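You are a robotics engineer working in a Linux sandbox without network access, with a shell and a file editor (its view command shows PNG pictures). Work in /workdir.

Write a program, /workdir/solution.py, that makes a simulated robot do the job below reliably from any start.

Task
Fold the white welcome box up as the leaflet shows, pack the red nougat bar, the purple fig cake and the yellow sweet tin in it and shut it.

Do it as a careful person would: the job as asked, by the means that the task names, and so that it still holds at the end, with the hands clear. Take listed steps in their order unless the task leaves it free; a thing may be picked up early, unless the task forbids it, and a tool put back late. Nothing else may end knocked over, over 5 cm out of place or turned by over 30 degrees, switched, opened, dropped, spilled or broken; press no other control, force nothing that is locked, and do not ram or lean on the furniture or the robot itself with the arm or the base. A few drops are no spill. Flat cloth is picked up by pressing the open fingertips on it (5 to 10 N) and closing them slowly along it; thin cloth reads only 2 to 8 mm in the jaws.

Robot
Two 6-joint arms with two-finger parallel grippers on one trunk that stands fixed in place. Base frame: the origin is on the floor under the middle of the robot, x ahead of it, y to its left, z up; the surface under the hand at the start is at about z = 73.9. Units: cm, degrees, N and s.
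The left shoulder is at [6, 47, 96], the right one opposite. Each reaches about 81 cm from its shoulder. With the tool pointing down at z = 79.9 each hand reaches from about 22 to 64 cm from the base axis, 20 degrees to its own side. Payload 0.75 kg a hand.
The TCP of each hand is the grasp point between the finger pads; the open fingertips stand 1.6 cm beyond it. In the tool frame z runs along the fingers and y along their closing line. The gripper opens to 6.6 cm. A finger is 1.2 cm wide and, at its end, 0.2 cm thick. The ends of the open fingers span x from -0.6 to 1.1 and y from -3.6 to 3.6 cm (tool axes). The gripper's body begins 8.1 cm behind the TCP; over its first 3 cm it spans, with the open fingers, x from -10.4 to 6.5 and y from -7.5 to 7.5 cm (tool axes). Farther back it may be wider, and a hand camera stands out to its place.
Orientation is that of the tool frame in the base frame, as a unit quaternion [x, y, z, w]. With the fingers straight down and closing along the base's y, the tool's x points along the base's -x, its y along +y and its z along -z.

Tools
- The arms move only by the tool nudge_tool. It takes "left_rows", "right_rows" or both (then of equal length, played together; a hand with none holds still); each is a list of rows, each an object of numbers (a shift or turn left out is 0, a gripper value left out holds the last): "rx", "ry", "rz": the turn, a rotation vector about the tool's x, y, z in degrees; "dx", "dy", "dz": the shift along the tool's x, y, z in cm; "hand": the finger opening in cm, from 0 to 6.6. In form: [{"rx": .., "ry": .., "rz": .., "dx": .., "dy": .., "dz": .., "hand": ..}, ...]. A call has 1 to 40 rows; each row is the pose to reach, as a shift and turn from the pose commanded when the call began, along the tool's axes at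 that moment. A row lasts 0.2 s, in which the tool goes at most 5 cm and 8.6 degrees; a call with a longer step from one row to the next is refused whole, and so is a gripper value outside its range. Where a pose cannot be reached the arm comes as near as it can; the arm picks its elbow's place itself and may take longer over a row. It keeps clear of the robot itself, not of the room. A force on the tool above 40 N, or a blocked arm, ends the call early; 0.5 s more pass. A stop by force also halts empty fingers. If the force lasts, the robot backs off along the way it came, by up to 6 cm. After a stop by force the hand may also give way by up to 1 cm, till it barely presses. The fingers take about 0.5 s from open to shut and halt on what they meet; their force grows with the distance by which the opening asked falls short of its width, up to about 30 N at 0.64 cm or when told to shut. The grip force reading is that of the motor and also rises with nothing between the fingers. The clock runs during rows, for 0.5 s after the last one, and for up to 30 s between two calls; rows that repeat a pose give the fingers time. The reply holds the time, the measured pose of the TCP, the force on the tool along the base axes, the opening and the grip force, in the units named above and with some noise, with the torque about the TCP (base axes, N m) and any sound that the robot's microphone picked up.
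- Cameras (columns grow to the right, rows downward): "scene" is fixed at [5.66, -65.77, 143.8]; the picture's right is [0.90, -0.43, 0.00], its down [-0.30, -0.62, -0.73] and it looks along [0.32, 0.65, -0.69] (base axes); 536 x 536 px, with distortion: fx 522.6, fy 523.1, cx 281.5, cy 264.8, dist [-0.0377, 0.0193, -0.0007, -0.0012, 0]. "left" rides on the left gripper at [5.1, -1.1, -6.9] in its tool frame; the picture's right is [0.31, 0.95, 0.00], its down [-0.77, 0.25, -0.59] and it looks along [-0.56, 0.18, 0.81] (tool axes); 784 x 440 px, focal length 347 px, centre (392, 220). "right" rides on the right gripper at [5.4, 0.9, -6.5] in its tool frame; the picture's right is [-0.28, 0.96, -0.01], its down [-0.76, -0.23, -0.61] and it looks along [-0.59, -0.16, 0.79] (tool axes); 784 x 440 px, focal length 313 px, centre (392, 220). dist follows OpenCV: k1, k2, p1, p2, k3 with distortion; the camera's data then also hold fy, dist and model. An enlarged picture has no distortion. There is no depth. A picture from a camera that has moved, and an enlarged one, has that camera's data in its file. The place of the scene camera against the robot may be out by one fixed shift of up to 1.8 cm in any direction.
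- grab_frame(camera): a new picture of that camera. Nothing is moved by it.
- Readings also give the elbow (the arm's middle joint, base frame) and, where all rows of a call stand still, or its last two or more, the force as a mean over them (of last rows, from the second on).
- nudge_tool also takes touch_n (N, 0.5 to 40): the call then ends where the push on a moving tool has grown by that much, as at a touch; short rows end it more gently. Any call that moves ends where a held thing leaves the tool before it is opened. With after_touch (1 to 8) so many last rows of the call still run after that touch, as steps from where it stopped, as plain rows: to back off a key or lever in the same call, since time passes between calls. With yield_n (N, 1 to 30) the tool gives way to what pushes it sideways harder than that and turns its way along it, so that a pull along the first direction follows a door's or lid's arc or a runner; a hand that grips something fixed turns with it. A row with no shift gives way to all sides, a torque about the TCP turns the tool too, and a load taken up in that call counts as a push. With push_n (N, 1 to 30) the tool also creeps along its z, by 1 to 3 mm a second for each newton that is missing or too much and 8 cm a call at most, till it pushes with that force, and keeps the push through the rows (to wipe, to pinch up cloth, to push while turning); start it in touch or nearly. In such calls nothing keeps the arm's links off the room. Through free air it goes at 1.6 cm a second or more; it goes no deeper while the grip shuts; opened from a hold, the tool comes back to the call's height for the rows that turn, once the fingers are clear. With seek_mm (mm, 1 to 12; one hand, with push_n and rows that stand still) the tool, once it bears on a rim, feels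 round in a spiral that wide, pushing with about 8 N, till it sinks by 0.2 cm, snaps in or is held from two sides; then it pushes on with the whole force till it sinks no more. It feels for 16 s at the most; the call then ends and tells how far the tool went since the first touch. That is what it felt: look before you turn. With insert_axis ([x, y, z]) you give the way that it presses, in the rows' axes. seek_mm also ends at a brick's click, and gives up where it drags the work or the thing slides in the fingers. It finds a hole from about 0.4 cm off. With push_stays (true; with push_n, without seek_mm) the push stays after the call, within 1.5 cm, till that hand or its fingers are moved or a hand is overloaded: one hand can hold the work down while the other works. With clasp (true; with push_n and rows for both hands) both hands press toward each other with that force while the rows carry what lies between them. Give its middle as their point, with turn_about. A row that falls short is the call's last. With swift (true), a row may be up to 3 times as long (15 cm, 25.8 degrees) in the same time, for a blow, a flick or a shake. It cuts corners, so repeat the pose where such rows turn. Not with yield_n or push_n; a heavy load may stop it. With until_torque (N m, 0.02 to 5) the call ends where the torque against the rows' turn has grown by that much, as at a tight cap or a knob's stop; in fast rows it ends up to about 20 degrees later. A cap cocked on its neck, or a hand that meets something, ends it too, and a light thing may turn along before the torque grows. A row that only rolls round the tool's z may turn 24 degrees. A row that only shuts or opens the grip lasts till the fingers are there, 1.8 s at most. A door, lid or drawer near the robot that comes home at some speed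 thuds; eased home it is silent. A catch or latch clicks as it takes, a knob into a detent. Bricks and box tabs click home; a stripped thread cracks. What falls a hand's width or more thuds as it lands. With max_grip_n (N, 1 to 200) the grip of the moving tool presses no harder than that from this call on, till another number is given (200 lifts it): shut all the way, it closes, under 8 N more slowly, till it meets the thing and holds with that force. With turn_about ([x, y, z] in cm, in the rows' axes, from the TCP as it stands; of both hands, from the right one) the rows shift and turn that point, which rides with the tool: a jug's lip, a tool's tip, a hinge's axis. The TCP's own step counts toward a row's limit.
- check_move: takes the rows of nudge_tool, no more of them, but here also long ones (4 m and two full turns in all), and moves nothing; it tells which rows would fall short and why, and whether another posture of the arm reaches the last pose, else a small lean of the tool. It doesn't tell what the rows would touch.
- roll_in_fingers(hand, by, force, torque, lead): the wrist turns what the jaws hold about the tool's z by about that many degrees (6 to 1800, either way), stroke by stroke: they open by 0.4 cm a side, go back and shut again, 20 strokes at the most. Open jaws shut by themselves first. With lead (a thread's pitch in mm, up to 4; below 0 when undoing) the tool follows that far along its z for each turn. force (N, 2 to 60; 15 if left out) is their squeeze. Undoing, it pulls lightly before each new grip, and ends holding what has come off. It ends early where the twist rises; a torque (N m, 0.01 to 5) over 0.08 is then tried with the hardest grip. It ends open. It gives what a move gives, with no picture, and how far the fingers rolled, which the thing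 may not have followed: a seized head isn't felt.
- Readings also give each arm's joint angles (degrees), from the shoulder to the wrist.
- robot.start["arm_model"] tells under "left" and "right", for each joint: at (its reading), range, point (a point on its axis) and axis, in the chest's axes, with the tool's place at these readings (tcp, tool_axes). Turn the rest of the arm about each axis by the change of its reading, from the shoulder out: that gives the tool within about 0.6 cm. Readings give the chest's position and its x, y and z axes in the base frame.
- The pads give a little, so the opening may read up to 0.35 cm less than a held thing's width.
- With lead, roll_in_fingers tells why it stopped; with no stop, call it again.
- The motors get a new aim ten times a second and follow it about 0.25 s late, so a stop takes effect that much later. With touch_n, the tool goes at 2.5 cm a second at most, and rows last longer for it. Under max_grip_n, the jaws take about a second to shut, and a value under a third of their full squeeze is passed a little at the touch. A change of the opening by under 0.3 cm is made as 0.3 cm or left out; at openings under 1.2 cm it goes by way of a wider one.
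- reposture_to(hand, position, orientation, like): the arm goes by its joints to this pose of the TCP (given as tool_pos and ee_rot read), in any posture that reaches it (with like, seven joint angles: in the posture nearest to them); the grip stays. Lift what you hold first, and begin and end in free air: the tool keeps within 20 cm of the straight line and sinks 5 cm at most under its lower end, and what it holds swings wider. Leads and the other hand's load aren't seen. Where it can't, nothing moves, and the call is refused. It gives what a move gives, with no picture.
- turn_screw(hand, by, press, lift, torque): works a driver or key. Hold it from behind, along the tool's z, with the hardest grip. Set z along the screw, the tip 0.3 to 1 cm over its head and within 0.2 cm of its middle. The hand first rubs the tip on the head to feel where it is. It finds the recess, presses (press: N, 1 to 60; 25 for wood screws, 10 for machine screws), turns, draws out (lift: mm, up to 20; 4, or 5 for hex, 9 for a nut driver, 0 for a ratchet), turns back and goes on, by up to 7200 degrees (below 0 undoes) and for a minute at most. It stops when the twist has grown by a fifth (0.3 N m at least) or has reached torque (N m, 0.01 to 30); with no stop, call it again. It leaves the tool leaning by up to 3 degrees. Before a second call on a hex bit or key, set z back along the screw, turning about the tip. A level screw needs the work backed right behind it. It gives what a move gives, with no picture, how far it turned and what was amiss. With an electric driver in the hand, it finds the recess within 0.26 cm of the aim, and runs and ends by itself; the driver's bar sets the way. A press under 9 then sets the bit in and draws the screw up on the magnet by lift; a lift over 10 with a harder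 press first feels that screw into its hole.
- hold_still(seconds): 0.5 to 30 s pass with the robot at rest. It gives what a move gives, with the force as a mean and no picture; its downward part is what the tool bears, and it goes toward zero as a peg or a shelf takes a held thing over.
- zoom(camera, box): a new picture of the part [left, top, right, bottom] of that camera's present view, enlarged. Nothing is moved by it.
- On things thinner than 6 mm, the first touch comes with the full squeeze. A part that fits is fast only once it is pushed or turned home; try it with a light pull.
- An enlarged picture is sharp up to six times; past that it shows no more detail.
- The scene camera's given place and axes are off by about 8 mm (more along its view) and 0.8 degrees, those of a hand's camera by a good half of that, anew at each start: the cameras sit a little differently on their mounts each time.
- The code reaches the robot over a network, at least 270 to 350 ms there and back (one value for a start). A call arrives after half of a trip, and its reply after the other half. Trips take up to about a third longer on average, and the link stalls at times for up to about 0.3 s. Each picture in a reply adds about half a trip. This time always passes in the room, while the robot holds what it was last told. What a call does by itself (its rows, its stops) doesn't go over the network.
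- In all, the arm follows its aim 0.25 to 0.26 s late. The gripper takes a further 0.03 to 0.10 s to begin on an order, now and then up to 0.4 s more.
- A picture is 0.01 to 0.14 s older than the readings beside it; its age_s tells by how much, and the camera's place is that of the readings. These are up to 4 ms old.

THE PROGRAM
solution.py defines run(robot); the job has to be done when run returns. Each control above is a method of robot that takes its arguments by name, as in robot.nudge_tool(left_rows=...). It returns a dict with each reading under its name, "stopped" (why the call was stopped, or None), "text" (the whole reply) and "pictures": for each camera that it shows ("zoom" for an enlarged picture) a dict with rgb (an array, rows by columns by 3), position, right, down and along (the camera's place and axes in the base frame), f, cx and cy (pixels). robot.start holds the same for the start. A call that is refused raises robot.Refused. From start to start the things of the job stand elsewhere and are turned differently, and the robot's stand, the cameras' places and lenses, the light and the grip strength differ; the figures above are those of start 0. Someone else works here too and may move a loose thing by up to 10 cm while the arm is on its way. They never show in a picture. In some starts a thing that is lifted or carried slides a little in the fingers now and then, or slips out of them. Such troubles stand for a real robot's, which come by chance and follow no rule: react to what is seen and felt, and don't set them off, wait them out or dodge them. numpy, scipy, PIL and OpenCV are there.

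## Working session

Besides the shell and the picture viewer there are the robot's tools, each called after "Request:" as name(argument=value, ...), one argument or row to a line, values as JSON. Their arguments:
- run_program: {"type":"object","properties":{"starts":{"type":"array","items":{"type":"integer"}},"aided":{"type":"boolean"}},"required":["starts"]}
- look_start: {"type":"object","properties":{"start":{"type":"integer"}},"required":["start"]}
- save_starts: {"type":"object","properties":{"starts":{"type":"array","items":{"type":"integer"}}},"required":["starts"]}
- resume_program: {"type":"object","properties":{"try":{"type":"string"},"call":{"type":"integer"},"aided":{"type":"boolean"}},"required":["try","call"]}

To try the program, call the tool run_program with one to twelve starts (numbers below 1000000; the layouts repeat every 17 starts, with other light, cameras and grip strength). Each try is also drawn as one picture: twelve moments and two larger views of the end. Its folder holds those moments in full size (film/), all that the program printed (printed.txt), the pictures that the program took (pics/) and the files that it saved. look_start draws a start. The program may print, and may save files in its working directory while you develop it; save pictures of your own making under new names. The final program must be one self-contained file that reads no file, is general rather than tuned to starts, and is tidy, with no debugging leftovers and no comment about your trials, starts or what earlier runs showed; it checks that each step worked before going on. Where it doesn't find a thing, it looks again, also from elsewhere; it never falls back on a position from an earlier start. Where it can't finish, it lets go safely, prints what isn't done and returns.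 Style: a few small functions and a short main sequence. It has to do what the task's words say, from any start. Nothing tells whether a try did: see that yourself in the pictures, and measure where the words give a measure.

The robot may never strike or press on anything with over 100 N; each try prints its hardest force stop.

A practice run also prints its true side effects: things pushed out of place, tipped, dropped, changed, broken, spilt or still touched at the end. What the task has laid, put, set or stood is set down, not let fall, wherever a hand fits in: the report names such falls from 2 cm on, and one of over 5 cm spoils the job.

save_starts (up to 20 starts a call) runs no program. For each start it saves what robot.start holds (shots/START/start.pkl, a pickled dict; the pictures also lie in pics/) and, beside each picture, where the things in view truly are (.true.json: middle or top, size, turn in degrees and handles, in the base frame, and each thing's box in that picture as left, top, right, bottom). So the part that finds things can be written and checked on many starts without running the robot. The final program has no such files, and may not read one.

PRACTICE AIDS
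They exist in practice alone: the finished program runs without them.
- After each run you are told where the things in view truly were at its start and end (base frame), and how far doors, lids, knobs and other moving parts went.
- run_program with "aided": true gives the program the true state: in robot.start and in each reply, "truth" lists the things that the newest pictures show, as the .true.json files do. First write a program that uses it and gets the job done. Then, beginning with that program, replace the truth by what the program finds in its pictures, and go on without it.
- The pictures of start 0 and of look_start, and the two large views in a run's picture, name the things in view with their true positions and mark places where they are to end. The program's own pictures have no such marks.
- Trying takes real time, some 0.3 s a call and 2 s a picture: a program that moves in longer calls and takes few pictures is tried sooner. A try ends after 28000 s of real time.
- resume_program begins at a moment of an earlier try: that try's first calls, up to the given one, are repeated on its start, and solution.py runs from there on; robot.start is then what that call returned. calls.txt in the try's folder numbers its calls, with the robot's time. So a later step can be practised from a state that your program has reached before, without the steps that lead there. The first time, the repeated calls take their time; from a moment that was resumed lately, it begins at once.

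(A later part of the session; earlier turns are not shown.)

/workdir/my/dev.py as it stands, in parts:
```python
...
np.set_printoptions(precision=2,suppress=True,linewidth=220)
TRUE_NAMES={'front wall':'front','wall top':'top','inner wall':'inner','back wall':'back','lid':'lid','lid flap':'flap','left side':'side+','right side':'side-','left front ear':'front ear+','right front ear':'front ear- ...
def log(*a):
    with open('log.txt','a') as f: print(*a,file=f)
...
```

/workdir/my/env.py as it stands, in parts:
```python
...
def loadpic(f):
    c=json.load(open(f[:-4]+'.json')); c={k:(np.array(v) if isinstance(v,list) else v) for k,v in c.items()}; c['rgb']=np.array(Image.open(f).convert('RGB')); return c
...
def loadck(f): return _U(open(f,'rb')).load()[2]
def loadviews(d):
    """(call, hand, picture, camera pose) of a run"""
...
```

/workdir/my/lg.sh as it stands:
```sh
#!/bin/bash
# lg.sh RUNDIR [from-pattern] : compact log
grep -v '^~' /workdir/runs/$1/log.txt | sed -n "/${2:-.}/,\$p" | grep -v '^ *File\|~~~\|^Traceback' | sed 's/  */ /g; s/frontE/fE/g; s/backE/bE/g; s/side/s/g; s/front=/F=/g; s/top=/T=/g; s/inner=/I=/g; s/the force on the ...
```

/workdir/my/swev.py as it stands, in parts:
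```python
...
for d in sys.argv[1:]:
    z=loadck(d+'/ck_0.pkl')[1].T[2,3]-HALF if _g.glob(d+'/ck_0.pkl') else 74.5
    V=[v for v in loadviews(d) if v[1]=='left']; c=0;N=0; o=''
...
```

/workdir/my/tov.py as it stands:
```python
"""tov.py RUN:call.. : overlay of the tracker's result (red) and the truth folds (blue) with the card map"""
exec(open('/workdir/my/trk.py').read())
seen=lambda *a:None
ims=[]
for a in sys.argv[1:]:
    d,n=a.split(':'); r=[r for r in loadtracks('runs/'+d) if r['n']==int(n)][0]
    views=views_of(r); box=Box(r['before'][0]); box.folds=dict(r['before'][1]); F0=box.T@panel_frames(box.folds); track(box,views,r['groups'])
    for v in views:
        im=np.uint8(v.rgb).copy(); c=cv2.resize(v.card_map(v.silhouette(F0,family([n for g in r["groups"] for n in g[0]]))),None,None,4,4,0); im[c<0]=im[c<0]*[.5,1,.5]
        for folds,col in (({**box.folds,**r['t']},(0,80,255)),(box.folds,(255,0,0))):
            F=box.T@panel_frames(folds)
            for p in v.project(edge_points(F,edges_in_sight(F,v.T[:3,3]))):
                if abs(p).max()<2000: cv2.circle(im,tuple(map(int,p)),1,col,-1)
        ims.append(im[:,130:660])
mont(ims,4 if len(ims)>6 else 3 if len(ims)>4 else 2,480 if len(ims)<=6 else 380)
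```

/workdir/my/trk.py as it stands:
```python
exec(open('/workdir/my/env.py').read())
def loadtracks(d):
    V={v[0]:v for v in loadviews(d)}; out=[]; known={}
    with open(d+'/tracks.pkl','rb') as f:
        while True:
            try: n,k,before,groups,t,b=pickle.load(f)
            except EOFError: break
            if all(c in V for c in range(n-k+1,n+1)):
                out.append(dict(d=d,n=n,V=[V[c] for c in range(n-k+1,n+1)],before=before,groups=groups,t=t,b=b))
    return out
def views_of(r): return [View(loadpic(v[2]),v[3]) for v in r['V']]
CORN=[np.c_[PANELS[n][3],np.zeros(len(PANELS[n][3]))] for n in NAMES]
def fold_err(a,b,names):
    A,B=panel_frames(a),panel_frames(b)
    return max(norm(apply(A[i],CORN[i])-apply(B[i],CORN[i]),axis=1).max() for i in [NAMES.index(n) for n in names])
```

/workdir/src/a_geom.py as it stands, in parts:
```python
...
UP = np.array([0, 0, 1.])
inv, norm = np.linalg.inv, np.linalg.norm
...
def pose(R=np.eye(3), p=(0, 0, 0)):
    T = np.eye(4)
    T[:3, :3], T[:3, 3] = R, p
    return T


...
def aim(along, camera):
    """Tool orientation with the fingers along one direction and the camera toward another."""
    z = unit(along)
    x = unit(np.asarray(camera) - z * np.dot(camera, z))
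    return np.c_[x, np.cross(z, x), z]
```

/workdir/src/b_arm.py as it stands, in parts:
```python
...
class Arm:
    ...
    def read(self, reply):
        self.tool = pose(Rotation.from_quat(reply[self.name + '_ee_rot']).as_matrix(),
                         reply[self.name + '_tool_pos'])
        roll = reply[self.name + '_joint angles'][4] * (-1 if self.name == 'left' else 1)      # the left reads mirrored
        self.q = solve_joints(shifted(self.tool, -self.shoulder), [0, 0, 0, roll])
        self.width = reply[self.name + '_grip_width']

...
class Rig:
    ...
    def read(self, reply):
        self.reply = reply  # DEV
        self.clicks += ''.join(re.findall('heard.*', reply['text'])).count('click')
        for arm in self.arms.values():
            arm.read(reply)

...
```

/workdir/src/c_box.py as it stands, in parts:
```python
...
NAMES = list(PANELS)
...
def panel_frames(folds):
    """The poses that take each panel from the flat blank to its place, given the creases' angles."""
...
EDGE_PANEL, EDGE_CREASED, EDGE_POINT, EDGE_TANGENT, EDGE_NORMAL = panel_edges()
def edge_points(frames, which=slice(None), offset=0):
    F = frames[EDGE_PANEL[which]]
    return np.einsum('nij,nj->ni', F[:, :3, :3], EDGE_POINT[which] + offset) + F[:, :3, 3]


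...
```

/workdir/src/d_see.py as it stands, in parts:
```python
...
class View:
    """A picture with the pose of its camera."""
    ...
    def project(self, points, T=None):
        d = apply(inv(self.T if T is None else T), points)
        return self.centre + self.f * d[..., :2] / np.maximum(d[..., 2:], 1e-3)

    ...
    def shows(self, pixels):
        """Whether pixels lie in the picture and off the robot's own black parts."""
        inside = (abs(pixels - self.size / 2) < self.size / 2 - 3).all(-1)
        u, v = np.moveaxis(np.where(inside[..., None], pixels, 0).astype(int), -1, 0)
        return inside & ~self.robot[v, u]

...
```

```bash
cd /workdir && W=190 my/lg.sh 074_start111 'CHECKPOINT 2' | head -36
```

```text
CHECKPOINT 2 call 356 time 880.0
 see #362 0.79 [34.78 -10.95] -1.0 err [0.6 -0.5] 
 !! out of reach right ["row 8 (row 8: the arm would meet the robot's body; short by 0.3 cm and 0.0 degrees)"]
 see #380 0.75 [34.97 -10.86] -1.3 err [0.6 -0.5] F=46 T=21/15 I=16/26 s+=78 fE+=90 s-=70 fE-=93/90
 see #386 0.84 [35.15 -4.02] -0.3 err [0.6 -0.5] T=21/15 I=16/26
roll F=90 T=47 I=56 s+=90 s-=89 fE+=90 fE-=90 bE+=92 bE-=92 [34.5, -3.5, 73.4] 0.0 l [0.02 -0.01 0.09] [-6 6 7] 5.08 r [0.38 -0.16 -0.1] [-5 -4 22] 2.77
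roll F=90 T=46 I=58 s+=84 s-=84 fE+=92 fE-=92 bE+=72 bE-=78 [34.0, -3.5, 73.4] -2.0 l [-0.11 -0.21 0.11] [-6 6 6] 5.11 r [0.28 -0.56 -0.79] [6 5 -6] 6.16
 !! 397 stopped in row 12 (left hand): the held thing left the tool; the commanded pose is now the measured one
rolled F=89 T=46 I=111 s+=87 s-=87 fE+=90 fE-=90 bE+=72 bE-=78 [34.3, -3.7, 73.4] -1.0 l [0.16 -0.17 0.21] [3 -5 6] 2.66 r [-0.08 -0.43 -0.81] [5 6 -7] 6.16
squeeze F=90 T=60 I=120 s+=88 s-=88 fE+=90 fE-=90 bE+=71 bE-=74 [34.6, -3.9, 73.4] 1.0 l [0.25 -0.01 0.29] [-10 12 6] 0.79 r [-0.04 -0.24 -0.21] [3 3 -2] 6.16
 !! out of reach right ["row 25 (row 25: the arm would meet the robot's body; short by 0.6 cm and 1.0 degrees)"]
press F=90 T=68 I=112 s+=88 s-=88 fE+=90 fE-=90 bE+=71 bE-=74 [34.6, -3.9, 73.4] 1.0 l [0.22 -0. 0.2] [-8 10 6] 0.86 r [-0.02 0. -0.01] [3 10 -2] 0.0
work F=90 T=62 I=118 s+=88 s-=88 fE+=90 fE-=90 bE+=71 bE-=74 [34.7, -3.9, 73.4] 1.0 l [0.24 -0.05 0.17] [-3 5 4] 0.83 r [-0.03 0.01 0.09] [0 6 -2] 0.0
work F=90 T=60 I=119 s+=88 s-=88 fE+=90 fE-=90 bE+=71 bE-=74 [34.5, -3.9, 73.4] 0.0 l [0.2 -0.06 0.05] [2 -2 4] 0.83 r [-0.02 0.01 0.11] [2 7 -2] 0.0
work F=90 T=60 I=120 s+=88 s-=88 fE+=90 fE-=90 bE+=71 bE-=74 [34.5, -3.9, 73.4] 0.0 l [0.19 -0.06 0.01] [3 -3 2] 0.83 r [-0.02 0.01 0.12] [2 6 -3] 0.0
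let go F=89 T=53 I=103 s+=87 s-=87 fE+=90 fE-=90 bE+=71 bE-=74 [34.7, -3.1, 73.4] 3.0 l [0.08 0.07 -0.14] [5 -5 -4] 2.99 r [-0.04 0.07 0.14] [1 6 -3] 0.0
 see #426 0.76 [34.99 -3.85] 0.5 err [0.7 -0.7] F=54 T=45/36 I=59/69 s+=79 fE+=87 bE+=90/86 s-=75 fE-=86 bE-=92/88
roll F=84 T=38 I=74 s+=86 s-=89 fE+=90 fE-=90 bE+=94 bE-=94 [34.4, -3.3, 73.4] 1.0 l [0.48 0.19 0.12] [3 -1 5] 5.08 r [0.41 -0.02 0.18] [-5 -4 23] 3.56
roll F=73 T=41 I=79 s+=89 s-=89 fE+=88 fE-=89 bE+=77 bE-=87 [33.3, -3.8, 73.4] -3.0 l [0.05 -0.15 0.1] [1 -1 4] 5.08 r [-0.15 -0.43 -0.93] [6 5 -9] 6.23
rolled F=88 T=52 I=107 s+=89 s-=89 fE+=90 fE-=90 bE+=77 bE-=83 [33.4, -3.6, 73.4] -1.0 l [-0.09 -0.17 -0.02] [-11 13 4] 2.81 r [-0.15 -0.38 -0.85] [5 5 -9] 6.23
squeeze F=90 T=63 I=117 s+=88 s-=88 fE+=90 fE-=90 bE+=74 bE-=78 [34.0, -3.7, 73.4] 2.0 l [0.19 0.04 0.15] [-10 12 5] 0.79 r [-0.05 -0.11 -0.1] [2 3 -1] 6.23
 !! out of reach right ["row 23 (row 23: the arm would meet the robot's body; short by 0.5 cm and 1.0 degrees)"]
press F=90 T=66 I=113 s+=88 s-=88 fE+=90 fE-=90 bE+=74 bE-=78 [34.0, -3.7, 73.4] 2.0 l [0.17 0.05 0.11] [-9 11 5] 0.86 r [-0.01 0.02 -0.] [1 4 -4] 0.0
work F=90 T=62 I=117 s+=88 s-=88 fE+=90 fE-=90 bE+=74 bE-=78 [34.0, -3.8, 73.4] 2.0 l [0.18 -0.06 0.12] [-5 6 3] 0.86 r [-0.01 -0.04 0.09] [0 3 -3] 0.0
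work F=90 T=61 I=119 s+=88 s-=88 fE+=90 fE-=90 bE+=74 bE-=78 [34.0, -3.8, 73.4] 2.0 l [0.16 -0.06 0.12] [-5 6 3] 0.83 r [0.01 -0.03 0.11] [2 4 -4] 0.0
work F=90 T=60 I=120 s+=88 s-=88 fE+=90 fE-=90 bE+=74 bE-=78 [33.9, -3.7, 73.4] 1.0 l [0.15 -0.06 0.07] [-3 4 3] 0.86 r [0. -0.03 0.12] [2 4 -4] 0.0
let go F=89 T=54 I=103 s+=87 s-=87 fE+=90 fE-=90 bE+=74 bE-=78 [34.1, -3.0, 73.4] 4.0 l [0.01 0.12 -0.17] [-3 3 -4] 2.99 r [-0.01 0.02 0.14] [1 3 -3] 0.0
 see #464 0.73 [34.98 -3.37] 1.5 err [0.7 -0.6] F=54/52 T=45/36 I=61/70 s+=78 fE+=88 bE+=89/86 s-=75 fE-=86 bE-=92/88
roll F=83 T=39 I=74 s+=86 s-=89 fE+=90 fE-=90 bE+=92 bE-=95 [34.3, -2.8, 73.4] 2.0 l [0.37 0.16 0.07] [3 1 5] 5.08 r [0.38 -0.06 0.19] [-5 -4 25] 3.56
roll F=75 T=41 I=78 s+=88 s-=88 fE+=88 fE-=89 bE+=71 bE-=86 [33.3, -3.2, 73.4] -1.0 l [0.08 -0.08 0.07] [1 -2 5] 5.08 r [-0.1 -0.44 -0.93] [5 5 -7] 6.23
rolled F=88 T=53 I=105 s+=89 s-=89 fE+=90 fE-=90 bE+=71 bE-=84 [33.3, -2.9, 73.4] 0.0 l [-0.07 -0.02 0.05] [-10 12 4] 2.77 r [-0.1 -0.43 -0.89] [6 4 -7] 6.23
squeeze F=90 T=63 I=116 s+=88 s-=88 fE+=90 fE-=90 bE+=69 bE-=78 [33.8, -3.2, 73.4] 3.0 l [0.16 0.04 0.18] [-8 11 4] 0.79 r [0.05 -0.21 -0.07] [3 2 -1] 6.23
 !! out of reach right ["row 22 (row 22: the arm would meet the robot's body; short by 0.5 cm and 1.0 degrees)"]
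press F=90 T=67 I=113 s+=88 s-=88 fE+=90 fE-=90 bE+=69 bE-=78 [33.8, -3.2, 73.4] 3.0 l [0.14 0.02 0.13] [-9 12 5] 0.86 r [-0.01 0.03 0.01] [0 -2 3] 0.0
work F=90 T=66 I=114 s+=88 s-=88 fE+=90 fE-=90 bE+=69 bE-=78 [33.8, -3.2, 73.4] 3.0 l [0.13 0.03 0.08] [-3 3 5] 0.9 r [0.01 0.03 0.04] [0 -4 4] 0.0
work F=90 T=65 I=115 s+=88 s-=88 fE+=90 fE-=90 bE+=69 bE-=78 [33.8, -3.2, 73.4] 2.0 l [0.13 -0.01 0.08] [-11 13 4] 0.83 r [0.01 0.04 0.04] [-2 -4 4] 0.0
```

```bash
cd /workdir && cat > my/s3.py <<'E'
import sys,glob,re
for p in sys.argv[1:]:
  for d in sorted(glob.glob(f'runs/{p}_start*')):
    t=open(d+'/log.txt').read()
    if 'CHECKPOINT 2' not in t and 'restored' not in t: continue
    t=t.split('CHECKPOINT 2')[-1].split('CHECKPOINT 3')[0]; o=[]
    for l in t.split('\n'):
        g=lambda n:(re.search(re.escape(n)+r'=(?:-?\d+/)?(-?\d+)',l) or [0,'?'])[1]
        if 'see' in l and ' front=' in l and len(o)<1: o.append(f"hook {g(' top')}/{g('inner')} s{g('side+')}/{g('side-')}")
        elif re.match('roll|squeeze|press|let go|work|hook',l): o.append(f"{l[:2]} {g(' top')}/{g('inner')}"+(f" s{g('side+')}/{g('side-')}" if l.startswith('roll') else ''))
        elif 'click' in l: o.append('*'*l.count('click'))
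    print(d[5:].replace('start',''),' | '.join(o[:9]))
E
python3 my/s3.py 073 074
```

```text
073_0 hook 30/2 s74/79 | ro 71/25 s86/87 | ro 78/22 s88/88 | ro 98/56 s90/90 | sq 74/106 | ** | pr 84/96 | le 89/90 | pr 90/89
073_11 hook 15/26 s78/74 | ro 46/57 s86/87 | ro 45/60 s84/84 | ro 47/108 s86/86 | sq 60/120 | pr 62/118 | wo 69/108 | wo 69/108 | wo 69/109
073_12 hook 16/22 s79/77 | ro 54/48 s92/92 | ro 54/48 s89/88 | ro 96/58 s90/90 | sq 70/109 | ** | pr 85/95 | le 89/90 | pr 90/89
073_14 hook 15/24 s79/79 | ro 46/54 s91/92 | ro 47/54 s87/87 | ro 64/94 s87/87 | sq 67/113 | ** | pr 80/101 | le 85/94 | pr 90/90
073_15 hook 28/2 s74/80 | ro 88/12 s89/89 | ro 91/10 s89/89 | ro 97/60 s90/90 | ** | sq 81/100 | pr 88/92 | le 90/90 | pr 90/89
073_16 hook 28/2 s77/80 | ro 87/10 s89/91 | ro 90/9 s89/89 | ro 97/57 s90/90 | sq 74/106 | ** | pr 86/95 | le 90/90 | pr 91/88
074_103 hook 26/5 s81/83 | ro 75/23 s92/92 | ro 75/24 s92/92 | ro 97/58 s90/90 | sq 74/106 | ** | pr 81/99 | le 89/90 | pr 90/89
074_105 hook 29/2 s82/75 | ro 71/26 s92/92 | ro 75/23 s88/88 | ro 97/59 s90/90 | ** | sq 80/100 | pr 89/92 | le 90/90 | pr 92/88
074_107 hook 16/20 s79/73 | ro 56/45 s92/87 | ro 57/44 s88/86 | ro 96/60 s90/90 | sq 74/106 | ** | pr 84/96 | le 90/90 | pr 90/89
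074_108 hook 28/2 s76/81 | ro 74/20 s87/89 | ro 81/17 s88/88 | ro 97/60 s90/90 | sq 80/101 | ** | pr 88/93 | le 89/90 | pr 90/89
074_109 hook 29/2 s77/74 | ro 83/12 s89/89 | ro 89/10 s89/89 | ro 97/58 s90/90 | sq 74/106 | ** | pr 80/100 | le 89/90 | pr 90/89
074_110 hook 15/26 s78/78 | ro 45/58 s85/88 | ro 45/60 s85/85 | ro 47/108 s86/86 | sq 60/120 | pr 68/112 | ** | wo 83/98 | le 86/94
074_111 hook 15/26 s78/70 | ro 47/56 s90/89 | ro 46/58 s84/84 | ro 46/111 s87/87 | sq 60/120 | pr 68/112 | wo 62/118 | wo 60/119 | wo 60/120
074_112 hook 15/24 s79/81 | ro 50/51 s92/92 | ro 50/51 s88/88 | ro 72/86 s88/88 | sq 69/111 | ** | pr 80/101 | le 87/93 | pr 90/90
074_113 hook 28/2 s75/73 | ro 75/21 s87/88 | ro 82/18 s88/88 | ro 97/59 s90/90 | ** | sq 81/100 | pr 86/95 | le 86/93 | pr 90/90
074_115 hook 29/2 s76/78 | ro 70/23 s86/88 | ro 77/20 s88/88 | ro 98/57 s90/90 | ** | sq 80/100 | pr 89/91 | le 90/89 | pr 90/89
074_116 hook 17/16 s80/83 | ro 66/36 s92/92 | ro 66/35 s88/88 | ro 97/59 s90/90 | ** | sq 81/100 | pr 89/92 | le 90/89 | pr 90/89
```

```bash
cd /workdir && grep -n ' 60[0-9] \|^60[0-9] \|^61[0-4] ' runs/074_start108/forces.txt | cut -c1-110; sed -n 602,614p runs/074_start108/calls.txt; awk '$1>600' runs/074_start108/servo.txt | cut -d' ' -f1-8; awk '$1>600{print $1}' runs/074_start108/views.txt | xargs; python3 my/tov.py 074_start104:256 074_start104:266 2>&1 | tail -3
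```

```text
447:600 travel:5<withdraw:6 -5.3 4.5 -0.5 4.3 1.5 -3.0
448:601 travel:5<withdraw:6 -5.8 6.8 -0.4 3.8 1.6 -4.4
449:603 travel:5<move_sweet:4 1.6 -0.8 4.3 3.9 1.3 -3.9
450:605 move_sweet:10<pack_sweet:13 1.5 -0.3 3.5 4.7 1.6 -3.4
451:606 move_sweet:11<pack_sweet:13 0.5 -1.1 2.1 3.1 1.7 -2.9
452:607 travel:5<move_sweet:17 -8.0 13.8 -1.5 3.2 1.6 -3.6
453:608 travel:5<move_sweet:17 1.1 -2.2 7.7 4.1 1.8 -4.2
454:609 move_sweet:18<pack_sweet:13 0.6 -0.9 2.8 3.8 1.1 -3.4
455:610 move_sweet:21<pack_sweet:13 0.2 -0.8 -5.4 4.4 1.6 -3.4
456:611 travel:5<view_from:4 12.5 -12.2 -1.2 3.2 1.6 -3.9
457:613 travel:5<withdraw:6 7.4 -8.2 0.2 3.8 1.3 -4.2
602 1482.7 s grab_frame
603 1486.3 s nudge_tool
604 1486.7 s grab_frame
605 1489.1 s nudge_tool
606 1493.5 s nudge_tool
607 1498.6 s nudge_tool
608 1501.0 s nudge_tool
609 1502.8 s nudge_tool
610 1505.0 s nudge_tool
611 1507.9 s nudge_tool
612 1508.2 s grab_frame
613 1512.2 s nudge_tool
614 1512.5 s grab_frame
601 0 -45.578 9.616 103.548 -0.313 67.484 41.799
603 0 -13.447 11.081 128.112 -0.295 41.681 74.422
608 0 -61.988 58.964 45.957 0.202 75.117 -66.478
611 0 -45.39 37.012 68.828 -24.338 81.105 -27.344
613 0 -45.659 9.71 103.416 -0.313 67.521 41.718
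602 604 612 614
```

```bash
cd /workdir && grep -h '^~grip' runs/07[0-4]*/log.txt | sort | uniq -c | sort -k3,3 -k1,1nr | awk '{$2="";print}' | paste -sd';'; cat my/tov.py; ls my
```

```text
45  purple fig cake 0 0 0 0.0 0;18  purple fig cake 0 0 0;2  purple fig cake 0 0 0 1.1 0;1  purple fig cake 0 10 0 0.0 0;1  purple fig cake 12 0 0;22  red nougat bar 12 0 0 0.0 0;18  red nougat bar 0 0 0 0.0 0;5  red nougat bar 0 0 0;5  red nougat bar 24 0 0;3  red nougat bar 0 0 0 -2.1 0;3  red nougat bar 12 0 0;3  red nougat bar 35 0 24 0.0 0;2  red nougat bar 0 0 0 4.2 0;1  red nougat bar 35 0 -12;1  red nougat bar 35 0 -12 0.0 0;1  red nougat bar 35 0 12 0.0 0;44  yellow sweet tin 0 0 0 0.0 0;12  yellow sweet tin 0 0 0;3  yellow sweet tin 12 0 0 0.0 0;2  yellow sweet tin 12 0 0;2  yellow sweet tin 24 0 0 0.0 0;1  yellow sweet tin 24 0 0
"""tov.py RUN:call.. : overlay of the tracker's result (red) and the truth folds (blue) with the card map"""
exec(open('/workdir/my/trk.py').read())
seen=lambda *a:None
ims=[]
for a in sys.argv[1:]:
    d,n=a.split(':'); r=[r for r in loadtracks('runs/'+d) if r['n']==int(n)][0]
    views=views_of(r); box=Box(r['before'][0]); box.folds=dict(r['before'][1]); F0=box.T@panel_frames(box.folds); track(box,views,r['groups'])
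    for v in views:
        im=np.uint8(v.rgb).copy(); c=cv2.resize(v.card_map(v.silhouette(F0,family([n for g in r["groups"] for n in g[0]]))),None,None,4,4,0); im[c<0]=im[c<0]*[.5,1,.5]
        for folds,col in (({**box.folds,**r['t']},(0,80,255)),(box.folds,(255,0,0))):
            F=box.T@panel_frames(folds)
            for p in v.project(edge_points(F,edges_in_sight(F,v.T[:3,3]))):
                if abs(p).max()<2000: cv2.circle(im,tuple(map(int,p)),1,col,-1)
        ims.append(im[:,130:660])
mont(ims,4 if len(ims)>6 else 3 if len(ims)>4 else 2,480 if len(ims)<=6 else 380)
build.py
calan.py
calan2.py
calan3.py
calfit.pkl
calfit.py
comp.py
dev.py
dry.py
e1.py
e2.py
e3.py
e4.py
e5.py
e6.py
e7.py
e8.py
env.py
es.py
go.sh
hyp.pkl
hyp2.pkl
last.sh
lay.py
lg.sh
lib0.py
m.png
m1.png
m2.png
mont.py
old_overfold.py
rect.py
res.sh
s1.sh
s3.py
scenes0.png
scenes1.png
sil.py
st.sh
sv.py
swev.py
t1.py
t2.py
t3.py
t4.py
tev.py
tiles.py
tip.py
top.png
tov.py
trk.py
v.py
vis0.py
```

View /workdir/my/m.png

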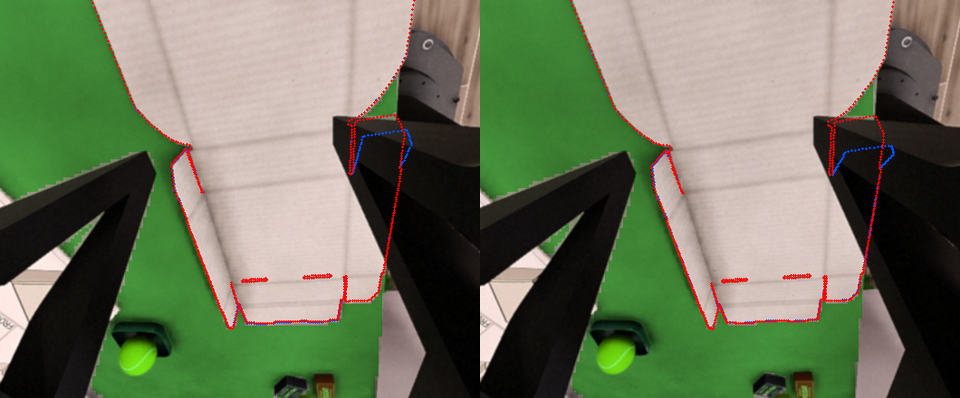

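```bash
cd /workdir && cat > my/fs.py <<'E'
import sys,glob,numpy as np,collections
D=collections.defaultdict(list)
for p in sys.argv[1:]:
  for f in glob.glob(f'runs/{p}_start*/forces.txt'):
    for l in open(f):
        w=l.split(); v=np.array(w[2:],float); D[w[1]].append(max(np.linalg.norm(v[:3]),np.linalg.norm(v[3:])))
for k,v in sorted(D.items(),key=lambda x:-max(x[1]))[:14]: print(k,len(v),np.round(np.percentile(v,[50,90,100])))
E
python3 my/fs.py 074; grep -B3 -A6 'passed its' runs/074_start103/log.txt | grep -v '^~' | cut -c1-130 | head -12; sed -n 1,90p src/d_see.py; cat my/trk.py | head -40
```

```text
overfold:16<crease_lid_panel:18 51 [24. 37. 40.]
prise:25<crease_lid_panel:18 36 [27. 34. 36.]
prise:25<fold_side:21 75 [25. 31. 35.]
press_tabs:7<roll_front:38 17 [25. 28. 31.]
overfold:16<fold_side:21 75 [19. 29. 31.]
work_tabs_in:5<press_tabs:10 17 [24. 28. 31.]
raise_lid:21<stages:4 40 [20. 27. 30.]
hold_sides:7<roll_front:22 17 [26. 28. 29.]
press_tabs:7<fold_front:22 10 [26. 27. 28.]
travel:5<roll_front:23 34 [25. 26. 28.]
roll_front:24<fold_front:21 17 [24. 26. 27.]
work_tabs_in:3<press_tabs:10 22 [13. 17. 26.]
pin:3<feel_card:3 36 [17. 21. 25.]
travel:5<view_from:4 307 [11. 16. 22.]
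  see #521 0.75 [39.94 -5.24] -0.5 err [0.3 0.5] 
prise wing- [-0.02 -0.06  0.07] w 4.13 6.0 wing-=82
  see #531 0.73 [40.37 -4.91] 1.2 err [0.3 0.5] wing-=41
   !! 534 stopped in row 25 (right hand): the force on the tool passed its limit at 40 N (the readings are from after the stop); t
   !! STOPPED 
    overfold(rig, box, name, *crease, top, 45 if top < 150 else 33)
    ~~~~~~~~^^^^^^^^^^^^^^^^^^^^^^^^^^^^^^^^^^^^^^^^^^^^^^^^^^^^^^^
  File "solut Stopped('stopped in row 25 (right hand): the force on the tool passed its limit at 40 N (t
  see #543 0.65 [41.52 -4.24] 7.7 err [0.3 0.4] wing-=77
  see #549 0.69 [40.58 -5.08] 0.8 err [0.3 0.4] 
over wing- 176 wing-=172 2.39 [0.4, 1.5, 27.2]
  see #560 0.66 [40.75 -4.88] 1.5 err [0.3 0.4] wing-=99
# ---------------------------------------------------------------- seeing

def camera_pose(picture):
    U, _, V = np.linalg.svd(np.c_[picture['right'], picture['down'], picture['along']])
    return pose(U @ V, picture['position'])


def sample(image, pixels):
    return cv2.remap(image, np.float32(pixels - 0.5), None, cv2.INTER_LINEAR, borderMode=cv2.BORDER_REPLICATE)


class View:
    """A picture with the pose of its camera."""

    def __init__(self, picture, T):
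        self.T, self.f, self.centre = T, picture['f'], np.array([picture['cx'], picture['cy']])
        self.rgb = cv2.GaussianBlur(np.float32(picture['rgb']), (0, 0), 0.7)
        self.size = np.array(self.rgb.shape[1::-1])
        r, g, b = np.moveaxis(np.log(self.rgb + 25), 2, 0)
        self.green = g - (r + b) / 2
        self.tint = np.dstack([r - b, self.green])
        self.white = (r + b) / 2 - np.clip(self.green, -0.15, 0.3)
        black = np.uint8((self.rgb.max(2) < 60) & (abs(self.green + 0.03) < 0.12))
        self.robot = cv2.dilate(cv2.morphologyEx(black, cv2.MORPH_OPEN, np.ones((15, 15))), np.ones((7, 7))) > 0

    def project(self, points, T=None):
        d = apply(inv(self.T if T is None else T), points)
        return self.centre + self.f * d[..., :2] / np.maximum(d[..., 2:], 1e-3)

    def on_plane(self, pixels, z):
        rays = np.c_[(pixels - self.centre) / self.f, np.ones(len(pixels))] @ self.T[:3, :3].T
        return self.T[:3, 3] + rays * ((z - self.T[2, 3]) / np.minimum(rays[:, 2:], -0.05))

    def shows(self, pixels):
        """Whether pixels lie in the picture and off the robot's own black parts."""
        inside = (abs(pixels - self.size / 2) < self.size / 2 - 3).all(-1)
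        u, v = np.moveaxis(np.where(inside[..., None], pixels, 0).astype(int), -1, 0)
        return inside & ~self.robot[v, u]

    def edge_pixels(self, frames, which, T=None):
        """Where edge points lie in the picture, and their outward normals there."""
        at, along, out = (self.project(edge_points(frames, which, 0.05 * d), T)
                          for d in (0, EDGE_TANGENT[which], EDGE_NORMAL[which]))
        normal = (along - at)[:, ::-1] * [1, -1]
        normal /= norm(normal, axis=1)[:, None] + 1e-9
        return at, normal * np.sign(np.sum(normal * (out - at), 1))[:, None]

    def find_edges(self, pixels, normals, reach):
        """How far along each normal the white ends, and how clearly."""
        s = np.arange(-1.5 * reach - 1.5, 1.5 * reach + 1.6, 0.5)
        profile = sample(self.white, pixels[:, None] + normals[:, None] * s[:, None])
        drop, s = (profile[:, :-4] - profile[:, 4:]) / 2, s[3:-3]
        before, here, after = drop[:, :-2], drop[:, 1:-1], drop[:, 2:]
        peak = (here > before) & (here >= after)
        best = np.arange(len(pixels)), (np.minimum(here, 0.12) * peak * np.exp(-0.5 * (s / reach) ** 2)).argmax(1)
        fine = np.clip((before - after)[best] / ((before - 2 * here + after)[best] - 1e-9), -1, 1) / 4
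        return s[best[1]] + fine, np.clip((here[best] - 0.025) / 0.04, 0, 1) * peak[best]

    def edge_maps(self, blur):
        """For 16 directions, how near each pixel is to an edge where the white ends in that direction."""
        smooth = cv2.GaussianBlur(self.white, (0, 0), 0.8)
        gx, gy = cv2.Sobel(smooth, -1, 1, 0) / 8, cv2.Sobel(smooth, -1, 0, 1) / 8
        slope = np.hypot(gx, gy) + 1e-6
        strength = np.clip((slope - 0.015) / 0.04, 0, 1) * ~self.robot
        maps = [np.float32(strength * (gx * cos(a) + gy * sin(a) < -0.9 * slope)) for a in np.arange(16) * 22.5]
        return np.array([cv2.GaussianBlur(cv2.dilate(m, np.ones((2 * blur - 1,) * 2)), (0, 0), blur) for m in maps])

    def edge_match(self, maps, pixels, normals):
        shown = self.shows(pixels)
        u, v = np.moveaxis(np.where(shown[..., None], pixels, 0).astype(int), -1, 0)
        return maps[np.round(atan2(normals[..., 1], normals[..., 0]) / 22.5).astype(int) % 16, v, u] * shown, shown

    def silhouette(self, frames, without=()):
        """Where the box, bar some panels, covers the picture at a quarter of its size."""
        mask = np.zeros(self.size[::-1] // 4, np.uint8)
        for i, panel in enumerate(PANELS.values()):
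            if i not in without:
                corners = self.project(apply(frames[i], [(*corner, 0) for corner in panel[3]]))
                cv2.fillPoly(mask, [np.int32(np.clip(2 * corners - 4, -1e5, 1e5))], 1, shift=3)
        return mask

    def card_map(self, silhouette):
        """1 where the picture has the colour found in a silhouette, -1 where it has another."""
        r, g, b = np.log(cv2.split(cv2.resize(self.rgb + 5, None, None, 0.25, 0.25, cv2.INTER_AREA)))
        tint, free = np.dstack([(r - b) / 3, g - (r + b) / 2]), ~self.robot[2::4, 2::4]
        on, around = free & (silhouette > 0), free & (cv2.dilate(silhouette, np.ones((41, 41))) > silhouette)
        if not (on.any() and around.any()):
            return 0 * r
        unlike = norm(tint - np.median(tint[on], 0), axis=2)
        return np.clip(2.4 - 4 * unlike / max(np.percentile(unlike[around], 75), 0.1), -1, 1) * free
exec(open('/workdir/my/env.py').read())
def loadtracks(d):
    V={v[0]:v for v in loadviews(d)}; out=[]; known={}
    with open(d+'/tracks.pkl','rb') as f:
        while True:
            try: n,k,before,groups,t,b=pickle.load(f)
            except EOFError: break
            if all(c in V for c in range(n-k+1,n+1)):
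                out.append(dict(d=d,n=n,V=[V[c] for c in range(n-k+1,n+1)],before=before,groups=groups,t=t,b=b))
    return out
def views_of(r): return [View(loadpic(v[2]),v[3]) for v in r['V']]
CORN=[np.c_[PANELS[n][3],np.zeros(len(PANELS[n][3]))] for n in NAMES]
def fold_err(a,b,names):
    A,B=panel_frames(a),panel_frames(b)
    return max(norm(apply(A[i],CORN[i])-apply(B[i],CORN[i]),axis=1).max() for i in [NAMES.index(n) for n in names])
```

```bash
cd /workdir && cat > my/vis.py <<'E'
exec(open('/workdir/my/trk.py').read())
import glob
R=[]
for d in sorted(glob.glob('runs/07[234]_start*')):
    try: rig,box=loadck(d+'/ck_0.pkl')
    except: continue
    V=[v for v in loadviews(d) if v[1]=='right'][:14]
    pics=[loadpic(v[2]) for v in V]; p=dict(pics[0]); p['rgb']=np.max([q['rgb'] for q in pics],0)
    R.append((rig.arms['right'],View(p,np.eye(4))))
def vis(name,folds,dx,away,h=17):
    F=panel_frames(folds); P=edge_points(F,np.flatnonzero((EDGE_PANEL==NAMES.index(name))&~EDGE_CREASED)); o=[]
    for a,v in R:
        T=pose(aim(-UP,[0,-1,0]),[dx,-away,h])@pose(p=-a.tip)@a.mount
        o.append(min(v.shows(v.project(P+s,T)).mean() for s in ([1.5,0,0],[-1.5,0,0],[0,1.5,0])))
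    return '%.2f/%.2f'%(np.median(o),min(o))
for s,dxs in (('+',(0,3,5.5)),('-',(0,-4,-7.5))):
    for away in (20,16,13):
        for dx in dxs: print(s,away,dx,'ear',vis('back ear'+s,{'back ear'+s:23},dx,away),'side',[vis(n+s,{'side'+s:a},dx,away) for a in (10,70) for n in ('side','front ear')])
for n in ('wing+','wing-','flap'): print(n,[vis(n,{n:a},0,34) for a in (0,40,90)])
E
python3 my/vis.py
```

```text
+ 20 0 ear 0.65/0.34 side ['0.80/0.52', '1.00/1.00', '1.00/0.85', '1.00/1.00']
+ 20 3 ear 1.00/0.58 side ['1.00/0.85', '1.00/1.00', '1.00/1.00', '1.00/1.00']
+ 20 5.5 ear 1.00/1.00 side ['1.00/1.00', '1.00/1.00', '1.00/1.00', '1.00/1.00']
+ 16 0 ear 1.00/0.75 side ['0.60/0.42', '1.00/1.00', '0.82/0.62', '1.00/1.00']
+ 16 3 ear 1.00/0.95 side ['1.00/0.72', '1.00/1.00', '1.00/1.00', '1.00/1.00']
+ 16 5.5 ear 1.00/1.00 side ['1.00/1.00', '1.00/1.00', '1.00/1.00', '1.00/1.00']
+ 13 0 ear 1.00/1.00 side ['0.61/0.42', '1.00/1.00', '0.73/0.59', '1.00/1.00']
+ 13 3 ear 1.00/1.00 side ['1.00/0.68', '1.00/1.00', '1.00/0.94', '1.00/1.00']
+ 13 5.5 ear 1.00/1.00 side ['1.00/1.00', '1.00/1.00', '1.00/1.00', '1.00/1.00']
- 20 0 ear 0.45/0.00 side ['0.02/0.02', '0.73/0.11', '0.29/0.00', '1.00/0.26']
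- 20 -4 ear 0.60/0.28 side ['0.47/0.02', '1.00/0.68', '0.97/0.45', '1.00/1.00']
- 20 -7.5 ear 0.90/0.60 side ['1.00/0.49', '1.00/1.00', '1.00/1.00', '1.00/1.00']
- 16 0 ear 0.97/0.52 side ['0.17/0.02', '0.63/0.00', '0.12/0.03', '1.00/0.00']
- 16 -4 ear 0.99/0.80 side ['0.31/0.07', '1.00/0.62', '0.76/0.25', '1.00/1.00']
- 16 -7.5 ear 1.00/0.87 side ['0.81/0.38', '1.00/1.00', '1.00/1.00', '1.00/1.00']
- 13 0 ear 0.89/0.10 side ['0.31/0.10', '0.56/0.00', '0.21/0.06', '0.88/0.00']
- 13 -4 ear 1.00/0.30 side ['0.35/0.19', '1.00/0.56', '0.65/0.26', '1.00/1.00']
- 13 -7.5 ear 1.00/0.52 side ['0.78/0.38', '1.00/1.00', '1.00/1.00', '1.00/1.00']
wing+ ['0.77/0.60', '0.73/0.59', '1.00/0.84']
wing- ['0.47/0.23', '0.42/0.20', '0.47/0.21']
flap ['1.00/0.51', '1.00/0.71', '1.00/0.85']
```

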